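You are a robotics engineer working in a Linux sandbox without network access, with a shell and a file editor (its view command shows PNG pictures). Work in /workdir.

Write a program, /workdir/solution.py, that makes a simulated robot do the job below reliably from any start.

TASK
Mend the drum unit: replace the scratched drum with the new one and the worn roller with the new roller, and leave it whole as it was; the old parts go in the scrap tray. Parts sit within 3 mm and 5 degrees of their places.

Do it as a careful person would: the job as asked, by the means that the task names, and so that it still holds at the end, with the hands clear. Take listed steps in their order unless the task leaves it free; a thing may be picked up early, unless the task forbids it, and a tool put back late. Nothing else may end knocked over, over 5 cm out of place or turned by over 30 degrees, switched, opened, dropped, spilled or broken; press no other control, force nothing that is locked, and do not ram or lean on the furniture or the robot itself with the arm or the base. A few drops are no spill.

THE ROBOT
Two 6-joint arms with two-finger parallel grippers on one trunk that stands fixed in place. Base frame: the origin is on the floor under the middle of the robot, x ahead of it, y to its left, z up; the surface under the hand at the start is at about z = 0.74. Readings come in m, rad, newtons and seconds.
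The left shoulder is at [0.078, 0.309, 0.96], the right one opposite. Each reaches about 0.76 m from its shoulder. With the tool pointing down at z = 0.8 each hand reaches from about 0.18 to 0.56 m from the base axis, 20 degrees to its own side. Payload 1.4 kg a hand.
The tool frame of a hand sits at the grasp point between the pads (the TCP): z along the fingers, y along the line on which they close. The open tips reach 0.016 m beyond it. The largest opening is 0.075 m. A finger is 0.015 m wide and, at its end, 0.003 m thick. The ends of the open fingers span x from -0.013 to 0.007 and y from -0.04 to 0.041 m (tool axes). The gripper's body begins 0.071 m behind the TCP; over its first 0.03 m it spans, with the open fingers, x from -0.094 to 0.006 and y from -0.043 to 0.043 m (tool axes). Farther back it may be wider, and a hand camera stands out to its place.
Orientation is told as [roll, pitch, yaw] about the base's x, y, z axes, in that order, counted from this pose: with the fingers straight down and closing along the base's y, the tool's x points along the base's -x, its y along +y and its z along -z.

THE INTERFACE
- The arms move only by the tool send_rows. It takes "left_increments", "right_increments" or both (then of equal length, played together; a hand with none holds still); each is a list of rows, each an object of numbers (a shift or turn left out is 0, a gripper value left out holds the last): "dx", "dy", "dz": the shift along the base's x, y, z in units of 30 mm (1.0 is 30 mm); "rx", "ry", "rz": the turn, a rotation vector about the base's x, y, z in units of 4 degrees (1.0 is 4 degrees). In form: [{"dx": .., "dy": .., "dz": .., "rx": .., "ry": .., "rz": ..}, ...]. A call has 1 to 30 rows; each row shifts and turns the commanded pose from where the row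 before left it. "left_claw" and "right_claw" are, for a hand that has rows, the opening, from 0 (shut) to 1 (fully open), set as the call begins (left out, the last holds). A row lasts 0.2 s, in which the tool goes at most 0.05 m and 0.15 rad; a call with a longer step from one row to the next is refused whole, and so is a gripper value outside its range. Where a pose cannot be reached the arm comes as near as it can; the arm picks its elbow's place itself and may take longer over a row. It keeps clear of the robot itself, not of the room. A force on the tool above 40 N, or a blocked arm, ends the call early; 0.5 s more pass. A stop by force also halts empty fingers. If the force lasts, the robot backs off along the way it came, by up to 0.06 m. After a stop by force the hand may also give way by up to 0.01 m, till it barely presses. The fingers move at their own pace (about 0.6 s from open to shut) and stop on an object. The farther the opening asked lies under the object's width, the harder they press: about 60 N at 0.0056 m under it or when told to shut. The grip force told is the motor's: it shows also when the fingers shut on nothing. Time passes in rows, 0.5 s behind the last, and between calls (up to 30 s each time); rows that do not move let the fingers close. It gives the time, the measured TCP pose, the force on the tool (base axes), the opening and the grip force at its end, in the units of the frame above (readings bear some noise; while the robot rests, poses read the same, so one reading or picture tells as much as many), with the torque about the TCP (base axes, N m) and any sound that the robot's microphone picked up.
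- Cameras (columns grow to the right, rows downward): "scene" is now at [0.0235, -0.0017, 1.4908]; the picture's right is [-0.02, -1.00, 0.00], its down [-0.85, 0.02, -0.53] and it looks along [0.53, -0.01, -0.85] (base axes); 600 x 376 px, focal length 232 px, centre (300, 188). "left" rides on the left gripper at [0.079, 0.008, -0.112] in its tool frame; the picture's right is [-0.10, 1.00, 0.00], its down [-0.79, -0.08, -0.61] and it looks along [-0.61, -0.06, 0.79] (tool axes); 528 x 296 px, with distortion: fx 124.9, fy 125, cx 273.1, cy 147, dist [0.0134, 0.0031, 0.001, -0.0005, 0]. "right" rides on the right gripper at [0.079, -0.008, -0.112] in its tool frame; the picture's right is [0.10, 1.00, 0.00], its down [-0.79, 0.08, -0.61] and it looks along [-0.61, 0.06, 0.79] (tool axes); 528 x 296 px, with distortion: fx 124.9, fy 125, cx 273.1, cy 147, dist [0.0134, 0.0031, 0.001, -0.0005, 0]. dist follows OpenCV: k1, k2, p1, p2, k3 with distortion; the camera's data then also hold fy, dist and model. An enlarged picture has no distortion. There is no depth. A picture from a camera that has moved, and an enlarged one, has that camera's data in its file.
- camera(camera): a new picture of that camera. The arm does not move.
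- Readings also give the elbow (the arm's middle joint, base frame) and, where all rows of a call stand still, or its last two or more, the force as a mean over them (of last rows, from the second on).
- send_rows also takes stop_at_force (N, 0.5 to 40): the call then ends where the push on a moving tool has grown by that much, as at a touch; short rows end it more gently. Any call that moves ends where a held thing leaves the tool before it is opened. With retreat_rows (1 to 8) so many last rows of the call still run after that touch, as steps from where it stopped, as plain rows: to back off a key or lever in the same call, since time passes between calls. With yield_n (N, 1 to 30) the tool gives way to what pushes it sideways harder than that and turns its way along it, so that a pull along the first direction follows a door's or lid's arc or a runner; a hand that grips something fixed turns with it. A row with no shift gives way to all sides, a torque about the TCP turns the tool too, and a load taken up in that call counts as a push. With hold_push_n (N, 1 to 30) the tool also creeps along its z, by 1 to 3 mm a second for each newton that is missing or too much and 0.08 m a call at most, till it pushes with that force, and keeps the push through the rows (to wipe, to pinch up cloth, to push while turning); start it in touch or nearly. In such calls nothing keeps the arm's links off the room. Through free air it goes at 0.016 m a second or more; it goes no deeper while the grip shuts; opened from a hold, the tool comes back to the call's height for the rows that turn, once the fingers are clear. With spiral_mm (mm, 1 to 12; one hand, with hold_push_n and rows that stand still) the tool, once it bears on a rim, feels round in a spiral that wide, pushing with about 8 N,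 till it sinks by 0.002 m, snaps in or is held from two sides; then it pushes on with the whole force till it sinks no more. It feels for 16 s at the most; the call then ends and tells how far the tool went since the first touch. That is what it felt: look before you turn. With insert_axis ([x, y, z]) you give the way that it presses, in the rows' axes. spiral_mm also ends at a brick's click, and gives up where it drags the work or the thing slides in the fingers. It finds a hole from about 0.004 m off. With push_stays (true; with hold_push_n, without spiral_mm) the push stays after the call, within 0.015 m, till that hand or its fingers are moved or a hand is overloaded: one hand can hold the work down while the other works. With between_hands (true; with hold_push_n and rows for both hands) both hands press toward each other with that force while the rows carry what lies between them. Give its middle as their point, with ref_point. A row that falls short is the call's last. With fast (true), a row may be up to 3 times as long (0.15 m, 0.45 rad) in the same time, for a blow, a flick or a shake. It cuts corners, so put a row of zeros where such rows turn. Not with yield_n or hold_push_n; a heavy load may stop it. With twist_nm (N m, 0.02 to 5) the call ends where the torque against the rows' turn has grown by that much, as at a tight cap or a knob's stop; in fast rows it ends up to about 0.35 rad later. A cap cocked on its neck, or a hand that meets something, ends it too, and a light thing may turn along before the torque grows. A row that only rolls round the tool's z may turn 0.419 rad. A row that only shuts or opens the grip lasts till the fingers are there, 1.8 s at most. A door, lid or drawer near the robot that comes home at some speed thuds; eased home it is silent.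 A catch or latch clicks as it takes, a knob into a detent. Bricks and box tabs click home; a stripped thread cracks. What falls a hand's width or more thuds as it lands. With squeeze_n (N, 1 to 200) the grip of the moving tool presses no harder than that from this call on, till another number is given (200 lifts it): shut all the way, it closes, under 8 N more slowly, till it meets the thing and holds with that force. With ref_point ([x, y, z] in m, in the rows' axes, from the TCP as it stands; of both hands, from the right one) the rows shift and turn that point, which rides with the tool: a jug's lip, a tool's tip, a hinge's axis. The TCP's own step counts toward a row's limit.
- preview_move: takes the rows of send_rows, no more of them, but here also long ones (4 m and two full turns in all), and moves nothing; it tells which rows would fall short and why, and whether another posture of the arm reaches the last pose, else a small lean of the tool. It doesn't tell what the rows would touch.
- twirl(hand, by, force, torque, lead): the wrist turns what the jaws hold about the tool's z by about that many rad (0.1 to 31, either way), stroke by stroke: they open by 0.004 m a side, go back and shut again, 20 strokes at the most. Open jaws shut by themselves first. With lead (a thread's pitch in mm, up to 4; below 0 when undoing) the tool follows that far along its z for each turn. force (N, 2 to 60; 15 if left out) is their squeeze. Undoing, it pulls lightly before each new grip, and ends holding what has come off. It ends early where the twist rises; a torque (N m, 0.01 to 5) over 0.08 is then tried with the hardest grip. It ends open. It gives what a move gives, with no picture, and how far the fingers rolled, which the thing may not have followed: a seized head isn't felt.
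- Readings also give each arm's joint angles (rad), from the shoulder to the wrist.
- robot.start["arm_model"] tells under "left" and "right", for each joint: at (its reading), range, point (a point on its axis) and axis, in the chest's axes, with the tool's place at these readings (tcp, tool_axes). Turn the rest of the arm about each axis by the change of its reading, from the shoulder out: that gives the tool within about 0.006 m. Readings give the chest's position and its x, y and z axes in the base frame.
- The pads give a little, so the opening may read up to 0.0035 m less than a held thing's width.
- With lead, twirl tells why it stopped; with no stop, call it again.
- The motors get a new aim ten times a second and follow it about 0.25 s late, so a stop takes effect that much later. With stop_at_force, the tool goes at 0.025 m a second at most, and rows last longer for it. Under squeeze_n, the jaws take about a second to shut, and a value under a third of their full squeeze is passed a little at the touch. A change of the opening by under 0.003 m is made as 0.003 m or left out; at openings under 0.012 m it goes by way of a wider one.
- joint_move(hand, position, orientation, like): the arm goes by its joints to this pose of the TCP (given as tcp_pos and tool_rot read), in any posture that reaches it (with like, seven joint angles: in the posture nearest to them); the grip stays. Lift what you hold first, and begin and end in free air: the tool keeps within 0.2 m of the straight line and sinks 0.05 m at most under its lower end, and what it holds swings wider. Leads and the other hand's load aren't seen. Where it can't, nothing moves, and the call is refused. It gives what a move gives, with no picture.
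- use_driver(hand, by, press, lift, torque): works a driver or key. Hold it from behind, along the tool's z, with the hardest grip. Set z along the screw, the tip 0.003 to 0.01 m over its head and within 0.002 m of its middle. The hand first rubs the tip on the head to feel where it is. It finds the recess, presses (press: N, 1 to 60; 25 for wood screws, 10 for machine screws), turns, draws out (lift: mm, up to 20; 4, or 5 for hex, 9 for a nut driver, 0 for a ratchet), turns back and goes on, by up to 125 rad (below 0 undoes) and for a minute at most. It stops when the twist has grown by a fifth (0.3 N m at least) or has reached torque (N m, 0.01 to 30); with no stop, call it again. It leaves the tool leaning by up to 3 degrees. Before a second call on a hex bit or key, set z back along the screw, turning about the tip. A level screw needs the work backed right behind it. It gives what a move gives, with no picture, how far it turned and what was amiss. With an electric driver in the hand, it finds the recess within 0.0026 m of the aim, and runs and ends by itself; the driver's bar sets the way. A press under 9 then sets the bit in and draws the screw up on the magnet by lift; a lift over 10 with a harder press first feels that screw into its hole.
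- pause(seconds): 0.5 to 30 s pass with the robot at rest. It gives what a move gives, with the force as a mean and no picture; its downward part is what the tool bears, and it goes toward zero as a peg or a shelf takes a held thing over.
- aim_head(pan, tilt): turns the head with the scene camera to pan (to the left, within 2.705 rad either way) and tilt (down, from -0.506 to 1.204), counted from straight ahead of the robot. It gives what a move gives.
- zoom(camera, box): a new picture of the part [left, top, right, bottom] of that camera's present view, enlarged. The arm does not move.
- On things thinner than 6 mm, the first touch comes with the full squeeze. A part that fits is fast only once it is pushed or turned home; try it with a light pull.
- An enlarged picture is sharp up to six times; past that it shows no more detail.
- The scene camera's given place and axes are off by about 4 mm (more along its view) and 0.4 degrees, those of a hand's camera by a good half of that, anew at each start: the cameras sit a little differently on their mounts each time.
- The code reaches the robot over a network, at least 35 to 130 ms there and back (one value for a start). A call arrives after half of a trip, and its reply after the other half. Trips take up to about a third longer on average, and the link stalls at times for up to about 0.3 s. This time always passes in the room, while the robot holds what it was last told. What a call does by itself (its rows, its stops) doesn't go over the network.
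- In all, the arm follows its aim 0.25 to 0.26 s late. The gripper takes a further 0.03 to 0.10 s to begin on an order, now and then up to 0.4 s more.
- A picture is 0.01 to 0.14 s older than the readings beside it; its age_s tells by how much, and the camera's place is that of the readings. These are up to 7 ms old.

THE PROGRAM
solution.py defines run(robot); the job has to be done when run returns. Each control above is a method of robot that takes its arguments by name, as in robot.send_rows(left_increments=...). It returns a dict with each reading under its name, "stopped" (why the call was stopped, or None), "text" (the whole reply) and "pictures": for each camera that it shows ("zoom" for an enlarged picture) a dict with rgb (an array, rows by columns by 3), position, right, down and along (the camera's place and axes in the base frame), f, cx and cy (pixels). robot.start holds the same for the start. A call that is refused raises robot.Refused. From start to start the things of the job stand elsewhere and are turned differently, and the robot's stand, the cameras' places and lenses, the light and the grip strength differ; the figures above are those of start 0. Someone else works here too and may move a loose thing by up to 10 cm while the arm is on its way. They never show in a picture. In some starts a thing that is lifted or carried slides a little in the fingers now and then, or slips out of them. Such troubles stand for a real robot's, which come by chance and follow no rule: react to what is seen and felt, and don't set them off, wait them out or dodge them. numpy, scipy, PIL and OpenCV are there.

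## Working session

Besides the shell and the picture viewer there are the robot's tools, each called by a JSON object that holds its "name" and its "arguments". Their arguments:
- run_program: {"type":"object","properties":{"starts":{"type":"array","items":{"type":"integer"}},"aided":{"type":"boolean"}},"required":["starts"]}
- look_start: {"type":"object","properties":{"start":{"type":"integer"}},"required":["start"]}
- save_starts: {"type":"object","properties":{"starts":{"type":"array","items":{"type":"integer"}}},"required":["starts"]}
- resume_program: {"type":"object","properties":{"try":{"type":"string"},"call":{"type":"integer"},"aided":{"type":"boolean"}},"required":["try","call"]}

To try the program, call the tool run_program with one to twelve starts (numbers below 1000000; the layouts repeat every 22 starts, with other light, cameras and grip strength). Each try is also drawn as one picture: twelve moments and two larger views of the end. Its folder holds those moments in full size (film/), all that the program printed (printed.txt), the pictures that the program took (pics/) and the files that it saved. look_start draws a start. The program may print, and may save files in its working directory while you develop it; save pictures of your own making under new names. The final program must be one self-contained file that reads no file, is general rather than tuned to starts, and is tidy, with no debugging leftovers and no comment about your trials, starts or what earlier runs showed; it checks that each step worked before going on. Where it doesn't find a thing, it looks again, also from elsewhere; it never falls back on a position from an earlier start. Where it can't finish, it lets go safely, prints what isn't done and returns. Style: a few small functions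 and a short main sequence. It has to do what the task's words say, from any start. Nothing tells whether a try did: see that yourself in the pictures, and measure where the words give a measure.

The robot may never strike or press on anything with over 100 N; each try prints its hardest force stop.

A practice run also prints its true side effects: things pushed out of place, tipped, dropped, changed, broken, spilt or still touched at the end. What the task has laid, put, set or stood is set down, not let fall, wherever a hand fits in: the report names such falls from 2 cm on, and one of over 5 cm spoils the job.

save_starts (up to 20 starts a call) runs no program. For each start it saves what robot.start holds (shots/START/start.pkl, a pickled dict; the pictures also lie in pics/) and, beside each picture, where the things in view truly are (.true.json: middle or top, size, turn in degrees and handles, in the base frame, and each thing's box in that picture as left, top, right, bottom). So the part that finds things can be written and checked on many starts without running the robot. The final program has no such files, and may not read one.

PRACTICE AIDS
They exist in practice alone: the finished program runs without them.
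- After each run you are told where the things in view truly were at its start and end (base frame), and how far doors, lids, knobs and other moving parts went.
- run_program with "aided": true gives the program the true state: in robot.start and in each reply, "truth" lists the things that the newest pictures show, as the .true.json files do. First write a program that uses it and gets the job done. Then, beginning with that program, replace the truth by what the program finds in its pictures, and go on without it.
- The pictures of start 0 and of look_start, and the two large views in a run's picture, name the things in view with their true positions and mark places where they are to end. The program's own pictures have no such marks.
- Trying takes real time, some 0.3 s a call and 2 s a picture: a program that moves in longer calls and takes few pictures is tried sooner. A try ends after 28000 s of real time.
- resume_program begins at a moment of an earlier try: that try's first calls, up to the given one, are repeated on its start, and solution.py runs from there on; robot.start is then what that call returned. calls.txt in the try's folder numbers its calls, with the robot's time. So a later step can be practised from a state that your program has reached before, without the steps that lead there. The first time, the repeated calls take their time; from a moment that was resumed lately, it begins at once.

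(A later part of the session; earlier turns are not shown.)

View /workdir/v/a.png

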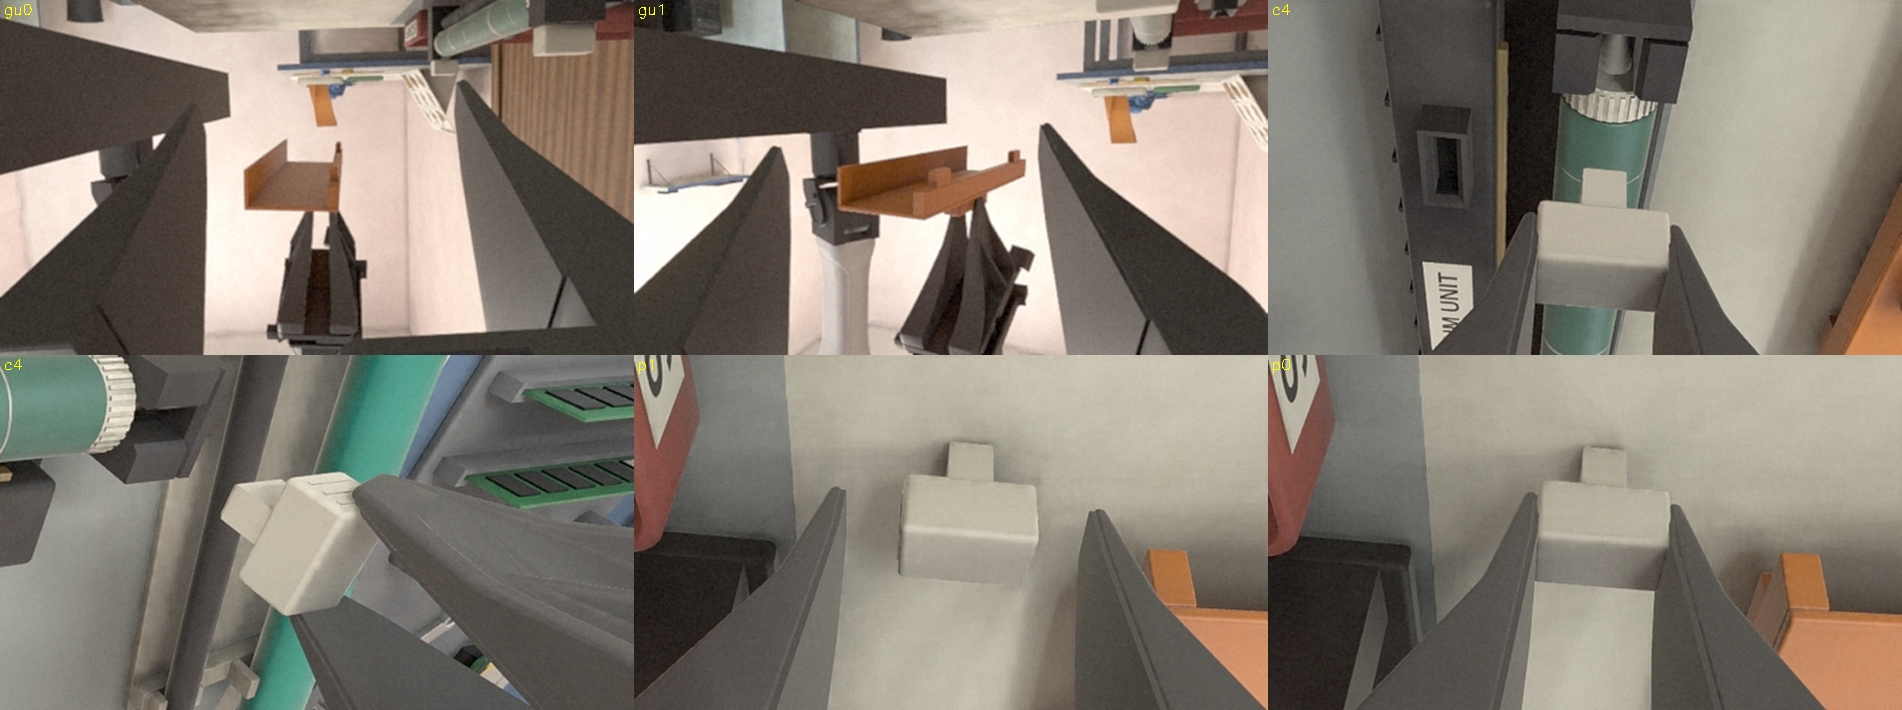

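```bash
cd /workdir && ls -la && cat vis.py && cat model.py
```

```text
total 97992
drwxr-xr-x  7 agent agent      4096 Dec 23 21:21 .
drwxr-xr-x 22 root  root       4096 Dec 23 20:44 ..
-rw-r--r--  1 agent agent      3335 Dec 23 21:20 ba.py
-rw-r--r--  1 agent agent      2872 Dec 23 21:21 ba1.pkl
-rw-r--r--  1 agent agent 100216575 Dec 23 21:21 ba2.pkl
-rw-r--r--  1 agent agent       933 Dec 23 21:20 ba2.py
-rw-r--r--  1 agent agent      2683 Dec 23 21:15 e.py
-rw-r--r--  1 agent agent      2166 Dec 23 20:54 lib0.py
-rw-r--r--  1 agent agent      6501 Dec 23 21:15 lib1.py
-rw-r--r--  1 agent agent       909 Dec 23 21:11 lib2.py
-rw-r--r--  1 agent agent       402 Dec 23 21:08 mk.py
-rw-r--r--  1 agent agent      2762 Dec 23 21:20 model.py
drwxr-xr-x  2 agent agent      4096 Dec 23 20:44 pics
drwxr-xr-x 10 agent agent      4096 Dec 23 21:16 runs
drwxr-xr-x 28 agent agent      4096 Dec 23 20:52 shots
-rw-r--r--  1 agent agent     23668 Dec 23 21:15 solution.py
drwxr-xr-x  3 agent agent      4096 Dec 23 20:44 start0
-rw-r--r--  1 agent agent       334 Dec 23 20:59 t1.py
-rw-r--r--  1 agent agent      1181 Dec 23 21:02 t2.py
-rw-r--r--  1 agent agent       454 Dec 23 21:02 t3.py
-rw-r--r--  1 agent agent       384 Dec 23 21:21 t4.py
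-rw-r--r--  1 agent agent      1568 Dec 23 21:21 t5.py
-rw-r--r--  1 agent agent       937 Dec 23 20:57 tile.py
drwxr-xr-x  2 agent agent      4096 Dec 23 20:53 v
-rw-r--r--  1 agent agent      6976 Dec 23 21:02 vis.py
import itertools
import numpy as np, cv2
from scipy.spatial import ConvexHull
from scipy.spatial.transform import Rotation as Rot

COL={'bg':(112,114,104),'black':(38,36,38),'orange':(205,105,35),'white':(205,198,182),'teal':(25,125,100),'steel':(140,128,120),'red':(115,35,32),'grey':(115,112,100),'amber':(110,85,35)}
def pose(p=(0,0,0),R=np.eye(3)):
    T=np.eye(4); T[:3,:3]=R; T[:3,3]=p; return T
def twist(x): return pose(x[:3],Rot.from_rotvec(x[3:]).as_matrix())
def untwist(T): return np.r_[T[:3,3],Rot.from_matrix(T[:3,:3]).as_rotvec()]
def flat(x,y,yaw,z=0.74): return pose((x,y,z),Rot.from_euler('z',yaw).as_matrix())
def ap(T,P): return np.asarray(P)@T[:3,:3].T+T[:3,3]
inv=np.linalg.inv
class Solid:
    def __init__(s,pts,col,use=True):
        pts=np.asarray(pts,float)/1000; h=ConvexHull(pts); s.col=col; s.pts=pts; s.use=use
        s.planes=np.unique(h.equations.round(9),axis=0)
        E=[]
        for i,(tri,nb) in enumerate(zip(h.simplices,h.neighbors)):
            for k in range(3):
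                if nb[k]>i and h.equations[i,:3]@h.equations[nb[k],:3]<0.99999: E.append((tri[k-1],tri[k-2],i,nb[k]))
        E=np.array(E); s.idx=E[:,:2]; s.faces=h.equations[E[:,2:]]; s.mid=pts.mean(0)
def boxpts(u,v,w,r=0):
    c=np.array(list(itertools.product(u,v,w)),float)
    if not r: return c
    sg=np.sign(c-c.mean(0))
    d=np.array([[1,0,0],[0,1,0],[0,0,1],[.707,.707,0],[.707,0,.707],[0,.707,.707],[.577,.577,.577]])
    return (c[:,None]+sg[:,None]*r*(d[None]-1)).reshape(-1,3)
def rodpts(u,r,n=32):
    a=np.arange(n)*2*np.pi/n
    return np.array([(x,r*np.cos(t),r*np.sin(t)) for x in u for t in a])
class View:
    def __init__(s,p):
        s.p=p; s.rgb=p['rgb']; s.f=p['f']; s.c=np.array([p['cx'],p['cy']])-0.5
        if 'dist' in p:
            K=np.array([[p['f'],0,s.c[0]],[0,p['fy'],s.c[1]],[0,0,1]]); K2=K.copy(); K2[1,1]=s.f
            s.rgb=cv2.undistort(s.rgb,K,np.array(p['dist'],float),None,K2)
        s.img=cv2.GaussianBlur(s.rgb.astype(np.float32),(0,0),0.8)
        s.T=pose(p['position'],Rot.from_matrix(np.array([p['right'],p['down'],p['along']]).T).as_matrix())
        s.size=np.array(s.rgb.shape[1::-1])
    def pix(s,P): return P[...,:2]/np.maximum(P[...,2:],1e-4)*s.f+s.c
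    def ray(s,px):
        px=np.asarray(px,float); return np.concatenate([(px-s.c)/s.f,np.ones(px.shape[:-1]+(1,))],-1)
    def on_plane(s,px,z,T=None):
        T=s.T if T is None else T
        d=s.ray(px)@T[:3,:3].T; return T[:3,3]+d*((z-T[2,3])/d[...,2:])
    def sample(s,px):
        px=px.astype(np.float32); return cv2.remap(s.img,px[...,0],px[...,1],cv2.INTER_LINEAR,borderMode=cv2.BORDER_REPLICATE)
def cast(scene,rays):
    """scene: list of (solid, T cam<-body); index of the first solid each ray meets"""
    best=np.full(len(rays),np.inf); who=np.full(len(rays),-1)
    for k,(sol,T) in enumerate(scene):
        n=sol.planes[:,:3]@T[:3,:3].T; d=sol.planes[:,3]-n@T[:3,3]
        a=rays@n.T; a[np.abs(a)<1e-12]=1e-12; t=-d/a
        lo=np.where(a<0,t,0).max(1); hi=np.where(a>0,t,np.inf).min(1)
        hit=(lo<hi)&(lo<best); best[hit]=lo[hit]; who[hit]=k
    return who
def outline(v,scene,gap=5,margin=2.0,keep_same=False):
    """visible outline samples"""
    out=[]
    for k,(sol,T) in enumerate(scene):
        if not sol.use: continue
        eye=np.r_[inv(T)[:3,3],1]; side=sol.faces@eye
        idx=sol.idx[side[:,0]*side[:,1]<0]
        if not len(idx): continue
        A,B=ap(T,sol.pts[idx[:,0]]),ap(T,sol.pts[idx[:,1]])
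        L=np.linalg.norm(A-B,axis=1)*v.f/np.maximum(np.minimum(A[:,2],B[:,2]),0.05)
        n=np.minimum(np.floor(L/gap+0.6),150).astype(int)
        e=np.repeat(np.arange(len(n)),n)
        if not len(e): continue
        t=(np.concatenate([np.arange(m) for m in n])+0.5)/n[e]
        P=A[e]+(B-A)[e]*t[:,None]
        N=np.cross(A,B)[e]; N*=-np.sign(N@ap(T,sol.mid))[:,None]
        N=N[:,:2]/np.linalg.norm(N[:,:2],axis=1,keepdims=True)
        px=v.pix(P); ok=(P[:,2]>0.02)&(px>4).all(1)&(px<v.size-5).all(1)
        out.append(np.c_[np.full(len(e),k),px,N,idx[e],t][ok])
    if not out: return None
    o=np.vstack(out); k=o[:,0].astype(int); px=o[:,1:3]; N=o[:,3:5]
    inner=cast(scene,v.ray(px-margin*N)); outer=cast(scene,v.ray(px+margin*N))
    names=np.array([s.col for s,_ in scene]+['bg'])
    ok=(inner==k)&(names[outer]!='hand')
    if not keep_same: ok&=names[outer]!=names[k]
    o=o[ok]; k=k[ok]
    return dict(k=k,px=o[:,1:3],n=o[:,3:5],i=o[:,5].astype(int),j=o[:,6].astype(int),t=o[:,7],cin=names[k],cout=names[outer[ok]])
def contrast(a,b):
    if 'orange' in (a,b): d=np.array([1,-0.3,-0.7])*(1 if a=='orange' else -1)
    elif 'teal' in (a,b) and 'black' not in (a,b): d=np.array([-1,0.65,0.35])*(1 if a=='teal' else -1)
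    elif 'red' in (a,b): d=np.array([1,-0.6,-0.6])*(1 if a=='red' else -1)
    else: d=np.array(COL[a],float)-COL[b]
    return d/(np.linalg.norm(d)+1e-9)
def search(v,o,reach,soft=None):
    s=np.arange(-reach-1,reach+1.01,0.5); tan=o['n'][:,::-1]*[1,-1]
    base=o['px'][:,None]+s[None,:,None]*o['n'][:,None]
    prof=sum(v.sample(base+k*tan[:,None]) for k in(-1.5,0,1.5))/3
    D=np.array([contrast(a,b) for a,b in zip(o['cin'],o['cout'])])
    g=np.einsum('nsc,nc->ns',prof[:,:-2]-prof[:,2:],D); s=s[1:-1]
    peak=(g[:,1:-1]>=g[:,:-2])&(g[:,1:-1]>g[:,2:])
    sc=np.where(peak,g[:,1:-1],0)*np.exp(-0.5*(s[1:-1]/(0.8*reach))**2)
    m=sc.argmax(1)+1; r=np.arange(len(m)); a,b,c=g[r,m-1],g[r,m],g[r,m+1]
    off=s[m]+0.25*(a-c)/np.minimum(a-2*b+c,-1e-6)
    return np.where(sc.max(1)>0,off,0),np.where(sc.max(1)>0,b,0)
def draw(v,scene,scale=2,gamma=0.6,o=None,off=None,ok=None):
    im=cv2.resize((255*(v.rgb/255.)**gamma).astype(np.uint8),None,fx=scale,fy=scale,interpolation=cv2.INTER_CUBIC)
    if o is None: o=outline(v,scene,gap=2.5,margin=0.5,keep_same=True)
    if o is not None:
        for q in o['px']: cv2.circle(im,tuple(((q+0.5)*scale*16-8).astype(int)),10,(0,255,255),-1,cv2.LINE_8,4)
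    return im[...,::-1].copy()
R0=np.diag([-1.,1,-1])
def toolT(st,h): return pose(st[h+'_tcp_pos'],Rot.from_euler('xyz',st[h+'_tool_rot']).as_matrix()@R0)
import pickle
def load(n): return View(pickle.load(open(n+'.pkl','rb')))
np.set_printoptions(precision=2,suppress=True,linewidth=200)
def mount(h):
    s=1 if h=='left' else -1
    return pose((0.0795,0.0078*s,-0.1115),Rot.from_euler('ZYX',[90+5.6*s,0,-37.75],degrees=True).as_matrix())
_hands={}
def hand_solids(gap,m=3.5):
    key=round(gap*1000)
    if key not in _hands:
        out=[Solid(boxpts((-94,8),(-46,46),(-200,-57)),'hand',False)]
        for s in(-1,1):
            secs=[(16+m,-9,2),(-10,-26,8),(-45,-52,22),(-71,-80,28)]
            for a,b in zip(secs,secs[1:]):
                out.append(Solid([(x,s*(key/2+y),z) for z,x0,th in(a,b) for x in(x0-m,7+m) for y in(-m,th+m)],'hand',False))
        _hands[key]=out
    return _hands[key]
def own_hand(v):
    h=v.p['cam']
    if h=='scene': return []
    return [(s,inv(mount(h))) for s in hand_solids(v.p['state'][h+'_finger_gap'])]
from vis import *
P0=dict(bu=139,bv0=-39,bv1=38,bw=5,pu0=120,pu1=139,pv=14,pw=60,wu=135,cheek=57,slot=4.5,ch=3,ax=-19,hu=124,hv0=10,hv1=37,hw=36,
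 su=75,sx=13,sv0=18,sv1=31,sw=43,mu=30,mv0=16,mv1=34,blu=105,blv=7,blw0=30,blw1=33,
 gu=108,gv0=-36.5,gv1=26.5,gw=62,gs=35,gb=44,gbv=20,ku=30,kv0=4,kv1=18,kw=77,lu=45,lv0=-29,lv1=-9,tx=8,tv0=22,tv1=25,tw=36,cu=128,cx=7,cv=12,cw0=60,cw=74,stx=4,stv=3.8,stw=49,
 dw=44,dr=12,du=110,fu=118,fr=12,dp=4,ru=115,rr=6,rp=3,rw=26,pe=133.5)
def spec(p):
    ax=p['ax']; S={}
    H=[(boxpts((-p['bu'],p['bu']),(p['bv0'],p['bv1']),(0,p['bw']),1.5),'black'),
       (boxpts((-p['hu'],p['hu']),(p['hv0'],p['hv1']),(p['bw']-3,p['hw']),3),'black'),
       (boxpts((-p['mu'],p['mu']),(p['mv0'],p['mv1']),(p['hw']-0.1,p['hw']+0.1)),'white'),
       (boxpts((-p['blu'],p['blu']),(p['blv'],p['hv0']+1),(p['blw0'],p['blw1'])),'amber')]
    for s in(-1,1):
        H.append((boxpts((s*p['wu'],s*p['pu1']),(ax-p['pv'],ax+p['pv']),(p['bw']-1,p['pw'])),'black'))
        H.append((boxpts((s*p['su']-p['sx'],s*p['su']+p['sx']),(p['sv0'],p['sv1']),(p['hw']-1,p['sw'])),'black'))
        for t in(-1,1):
            H.append((np.array([(s*u,ax+t*v,w) for u in(p['pu0'],p['wu']) for v,w in[(p['slot'],4),(p['pv'],4),(p['pv'],p['cheek']),(p['slot']+p['ch'],p['cheek']),(p['slot'],p['cheek']-p['ch'])]]),'black'))
    S['housing']=H
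    S['guard']=[(boxpts((-p['gu'],p['gu']),(p['gv0'],p['gv1']),(p['gw']-2,p['gw'])),'orange'),
      (boxpts((-p['gu'],p['gu']),(p['gv0'],p['gv0']+2),(p['gs'],p['gw']-1)),'orange'),
      (boxpts((-p['gu'],p['gu']),(p['gbv'],p['gv1']),(p['gb'],p['gw']-1)),'orange'),
      (boxpts((-p['ku'],p['ku']),(p['kv0'],p['kv1']),(p['gw']-3,p['kw']),2),'orange'),
      (boxpts((-p['lu'],p['lu']),(p['lv0'],p['lv1']),(p['gw']-0.1,p['gw']+0.1)),'white')]
    S['guard']+=[(boxpts((s*p['su']-p['tx'],s*p['su']+p['tx']),(p['tv0'],p['tv1']),(p['tw'],p['gb']+1)),'orange') for s in(-1,1)]
    for n,s in(('clipL',-1),('clipR',1)):
        S[n]=[(boxpts((s*p['cu']-p['cx'],s*p['cu']+p['cx']),(ax-p['cv'],ax+p['cv']),(p['cw0'],p['cw']),2),'white'),(boxpts((s*p['cu']-p['stx'],s*p['cu']+p['stx']),(ax-p['stv'],ax+p['stv']),(p['stw'],p['cw0']+1)),'white')]
    S['clips']=S['clipL']+S['clipR']
    o=np.array([0,ax,p['dw']])
    S['drum']=[(rodpts((-p['du'],p['du']),p['dr'])+o,'teal')]+[(rodpts((s*p['du'],s*p['fu']),p['fr'])+o,'white') for s in(-1,1)]+[(rodpts((s*p['fu'],s*p['pe']),p['dp'],16)+o,'steel') for s in(-1,1)]
    o=np.array([0,ax,p['rw']])
    for n,c in(('worn','grey'),('roller','black')):
        S[n]=[(rodpts((-p['ru'],p['ru']),p['rr'])+o,c)]+[(rodpts((s*p['ru'],s*p['pe']),p['rp'],16)+o,'steel') for s in(-1,1)]
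    return S
def solids(p,names):
    S=spec(p); return [Solid(a,c) for n in names for a,c in S[n]]
```

```bash
cd /workdir && cat lib1.py && cat lib2.py && cat mk.py && ls tries 2>/dev/null | head -30
```

```text
_log=open('log.txt','w')
def print(*a):
    _log.write(' '.join(str(x) for x in a)+'\n'); _log.flush()
def rot(axis,deg): return pose(R=Rot.from_euler(axis,deg,degrees=True).as_matrix())
def mm(x=0,y=0,z=0): return pose(np.array([x,y,z])/1000)
def grip_frame(side,lean,at=(0,0,0),roll=0):
    """tool pose in a body's frame: camera toward side*u, fingers leaning away from the camera by lean"""
    return mm(*at)@rot('x',roll)@rot('z',0 if side<0 else 180)@rot('y',-lean)@pose(R=R0)
def sig(t,r): return np.r_[np.ones(3)*t/1000,np.radians(np.ones(3)*r)]
class Body:
    def __init__(s,solids,T,sigma=None,pivot=None):
        s.solids=solids; s.T0=T; s.T=T; s.sigma=sigma; s.pivot=T if pivot is None else pivot; s.x=np.zeros(6)
    def at(s,x): return s.pivot@twist(x)@inv(s.pivot)@s.T0
def fit(views,bodies,reaches=(30,18,10,6,4,3,3)):
    for reach in reaches:
        Hs=[np.zeros((6,6)) for b in bodies]; gs=[np.zeros(6) for b in bodies]; cnt=np.zeros((len(bodies),2))
        for v in views:
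            if reach>10 and v is not views[0]: continue
            C=inv(views[0].T)
            scene=[(s,C@b.T) for b in bodies for s in b.solids]; owner=np.array([i for i,b in enumerate(bodies) for s in b.solids])
            o=outline(v,scene+own_hand(v))
            if o is None or not len(o['k']): continue
            off,st=search(v,o,reach)
            P=np.array([scene[k][0].pts[i]*(1-t)+scene[k][0].pts[j]*t for k,i,j,t in zip(o['k'],o['i'],o['j'],o['t'])])
            for i,b in enumerate(bodies):
                m=owner[o['k']]==i
                cnt[i]+=((st[m]>3)&(abs(off[m])<1.2)).sum(),m.sum()
                if b.sigma is None or not m.any(): continue
                f=lambda x:(v.pix(ap(C@b.at(x),P[m]))*o['n'][m]).sum(1)
                f0=f(b.x); J=np.array([(f(b.x+e*1e-5)-f0)/1e-5 for e in np.eye(6)]).T
                w=(st[m]>3)/(1+(off[m]/(0.3*reach))**2)**2/max(0.5*reach,1.5)**2
                Hs[i]+=J.T@(J*w[:,None]); gs[i]+=J.T@(w*off[m])
        for b,H,g,c in zip(bodies,Hs,gs,cnt):
            b.count=c
            if b.sigma is None: continue
            W=np.diag(1/b.sigma**2); b.cov=inv(H+W); b.x=b.x+b.cov@(g-W@b.x); b.T=b.at(b.x)
class Arm:
    def __init__(s,bot,h):
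        s.b=bot; s.h=h; m=bot.r.start['arm_model'][h] if 'arm_model' in bot.r.start else pickle.loads(ARM)[h]; J=[0,1,3,4,5,6]; s.J=J
        s.q0=np.array(m['at'])[J]; s.lim=np.array(m['range'])[J]; s.pt=np.array(m['point'])[J]+bot.r.start['chest position']; s.ax=np.array(m['axis'])[J]; s.ax/=np.linalg.norm(s.ax,axis=1,keepdims=True)
        s.T0=pose(np.array(m['tcp'])+bot.r.start['chest position'],Rot.from_matrix(np.array(m['tool_axes']).T).as_matrix())
    def fk(s,q):
        T=np.eye(4); J=np.zeros((6,6)); P=[]
        for i in range(6):
            p=ap(T,s.pt[i]); a=T[:3,:3]@s.ax[i]; P.append(p); J[:,i]=np.r_[np.cross(p,a),a]
            R=cv2.Rodrigues(s.ax[i]*(q[i]-s.q0[i]))[0]; T=T@pose(s.pt[i]-R@s.pt[i],R)
        T=T@s.T0; J[:3]+=np.cross(J[3:].T,T[:3,3]).T
        return T,J,np.array(P)
    def ik(s,T,q=None):
        if q is None:
            q=np.array([0,0.6,1.5,0.8,1.57,0]); d=T[:3,3]-s.pt[0]; hd=np.arctan2(d[1],d[0]); q[0]=hd*s.ax[0,2]
            x=-T[:3,0]; rel=(np.arctan2(x[1],x[0])-hd+np.pi)%(2*np.pi)-np.pi; q[5]=rel*np.sign(s.ax[5,2])
        for _ in range(40):
            A,J,_=s.fk(q); e=delta(A,T)
            if np.abs(e).max()<1e-4: break
            dq=J.T@np.linalg.solve(J@J.T+1e-5*np.eye(6),e); q=q+dq*min(1,0.4/np.abs(dq).max()); q[2]=max(q[2],0.3)
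        lo=s.lim[:,0].copy(); lo[2]=0.5
        return q,(min((q-lo).min(),(s.lim[:,1]-q).min()) if np.abs(e).max()<1e-3 else -1)
    @property
    def q(s): return np.array(s.b.last[s.h+'_joint angles'])[s.J]
    @property
    def T(s): return toolT(s.b.last,s.h)
    @property
    def gap(s): return s.b.last[s.h+'_finger_gap']
    def send(s,steps,gap=None,tag='',**kw):
        rows=[dict(zip(['dx','dy','dz','rx','ry','rz'],map(float,np.r_[d[:3]/0.03,np.degrees(d[3:])/4]))) for d in steps]
        if gap is not None: kw[s.h+'_claw']=float(np.clip(gap/75,0,1))
        for i in range(0,len(rows),30):
            r=s.b.r.send_rows(**{s.h+'_increments':rows[i:i+30]},**kw); s.b.last=r; s.b.n+=1
            extra=[l for l in r['text'].split('\n') if not l.startswith(('left_','right_','chest','head','clock','left joints','right joints'))]
            T=s.T; print(f'#{s.b.n}',tag,s.h[0],'t',r['clock'],'p',(T[:3,3]*1000).round(1),'rpy',Rot.from_matrix(T[:3,:3]@R0).as_euler('xyz',degrees=True).round(1),'F',r.get(s.h+'_mean force',r[s.h+'_wrist_force']),'g',round(s.gap*1000,1),r[s.h+'_finger_force'],[e[:70] for e in extra] or '')
            if r['stopped']: break
        return r
    def by(s,d,step=30,still=0,**kw):
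        d=np.r_[d,0,0,0][:6].astype(float); n=int(max(1,np.ceil(np.linalg.norm(d[:3])*1000/step),np.ceil(np.linalg.norm(d[3:])/0.12)))
        return s.send([d/n]*n+[np.zeros(6)]*still,**kw)
    def to(s,T,**kw): return s.by(delta(s.T,T),**kw)
    def travel(s,T,**kw):
        q1,m=s.ik(T); q0=s.q
        if m<0: print('UNREACHABLE',q1,m)
        n=int(max(1,np.ceil(np.abs(q1-q0).max()/0.06)))
        path=[s.fk(q0+(q1-q0)*t)[0] for t in np.linspace(0,1,n+1)]
        fix=delta(s.T,path[0])/n
        return s.send([delta(a,b)+fix for a,b in zip(path,path[1:])],**kw)
    def grip(s,gap,**kw): return s.send([np.zeros(6)],gap=gap,**kw)
def delta(A,B): return np.r_[B[:3,3]-A[:3,3],Rot.from_matrix(B[:3,:3]@A[:3,:3].T).as_rotvec()]
def show(d): return np.r_[d[:3]*1000,np.degrees(d[3:])].round(1)
class Bot:
    def __init__(s,robot):
        s.r=robot; s.last=robot.start; s.n=0
        if 'clock' not in s.last: s.last=robot.pause(seconds=0.5); robot.start={**s.last,**robot.start}
        s.left=Arm(s,'left'); s.right=Arm(s,'right')
    def pic(s,cam,name=None,box=None):
        r=s.r.camera(camera=cam) if box is None else s.r.zoom(camera=cam,box=[int(b) for b in box]); s.n+=1
        p=dict(r['pictures'][cam if box is None else 'zoom'])
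        p['state']={k:v for k,v in s.last.items() if k not in('pictures','text')}; p['truth']=r.get('truth'); p['cam']=cam
        s.truth=r.get('truth')
        if name: cv2.imwrite(name+'.png',p['rgb'][...,::-1]); pickle.dump(p,open(name+'.pkl','wb'))
        return View(p)
    def tr(s,*names):
        t=s.truth['things'] if isinstance(s.truth,dict) else s.truth
        print('   truth',[(x['name'],x['centre'],x['yaw'],x['tilt']) for x in t if any(n in x['name'] for n in names) and 'centre' in x])
def see(b,a,U,names,name=None,box=(130,0,420,163),reaches=(30,18,10,6,4,3,3),s=(5,3)):
    v=b.pic(a.h,name,box); body=Body(solids(PM,names) if isinstance(names[0],str) else names,U,sig(*s),pose(a.T[:3,3])); fit([v],[body],reaches)
    print('  see',show(delta(U,body.T)),body.count,'hand in unit',ap(inv(body.T),a.T[:3,3])*1000)
    if name: cv2.imwrite(name+'_fit.png',draw(v,[(s,inv(v.T)@body.T) for s in body.solids]+own_hand(v),1))
    return body.T
FINE=(12,8,5,4,3,3)
def around(b,cam,name,P,w):
    if cam=='scene':
        if not hasattr(b,'sv'): b.sv=b.pic('scene')
        v=b.sv; q=v.pix(ap(inv(v.T),P)); h=w*376/600
    else:
        X=ap(inv(toolT(b.last,cam)@mount(cam)),P); q=X[:2]/X[2]*125+[273,147]; h=w*296/528
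        q=np.clip(q,[w/2,h/2],[528-w/2,296-h/2])
    return b.pic(cam,name,[q[0]-w/2,q[1]-h/2,q[0]+w/2,q[1]+h/2])
def show(d): return np.r_[d[:3]*1000,np.degrees(d[3:])].round(1)
import sys,pickle,re
arm=pickle.load(open('shots/%s/start.pkl'%(sys.argv[2] if len(sys.argv)>2 else 0),'rb'))['arm_model']
src=''.join(open(f).read() for f in['vis.py','model.py','lib1.py','lib2.py',sys.argv[1]]).replace('from vis import *\n','')
p=pickle.load(open('ba1.pkl','rb'))[0]
open('solution.py','w').write('ARM=%r\nPM=%r\n'%(pickle.dumps(arm),{k:round(float(v),2) for k,v in p.items()})+src)
```

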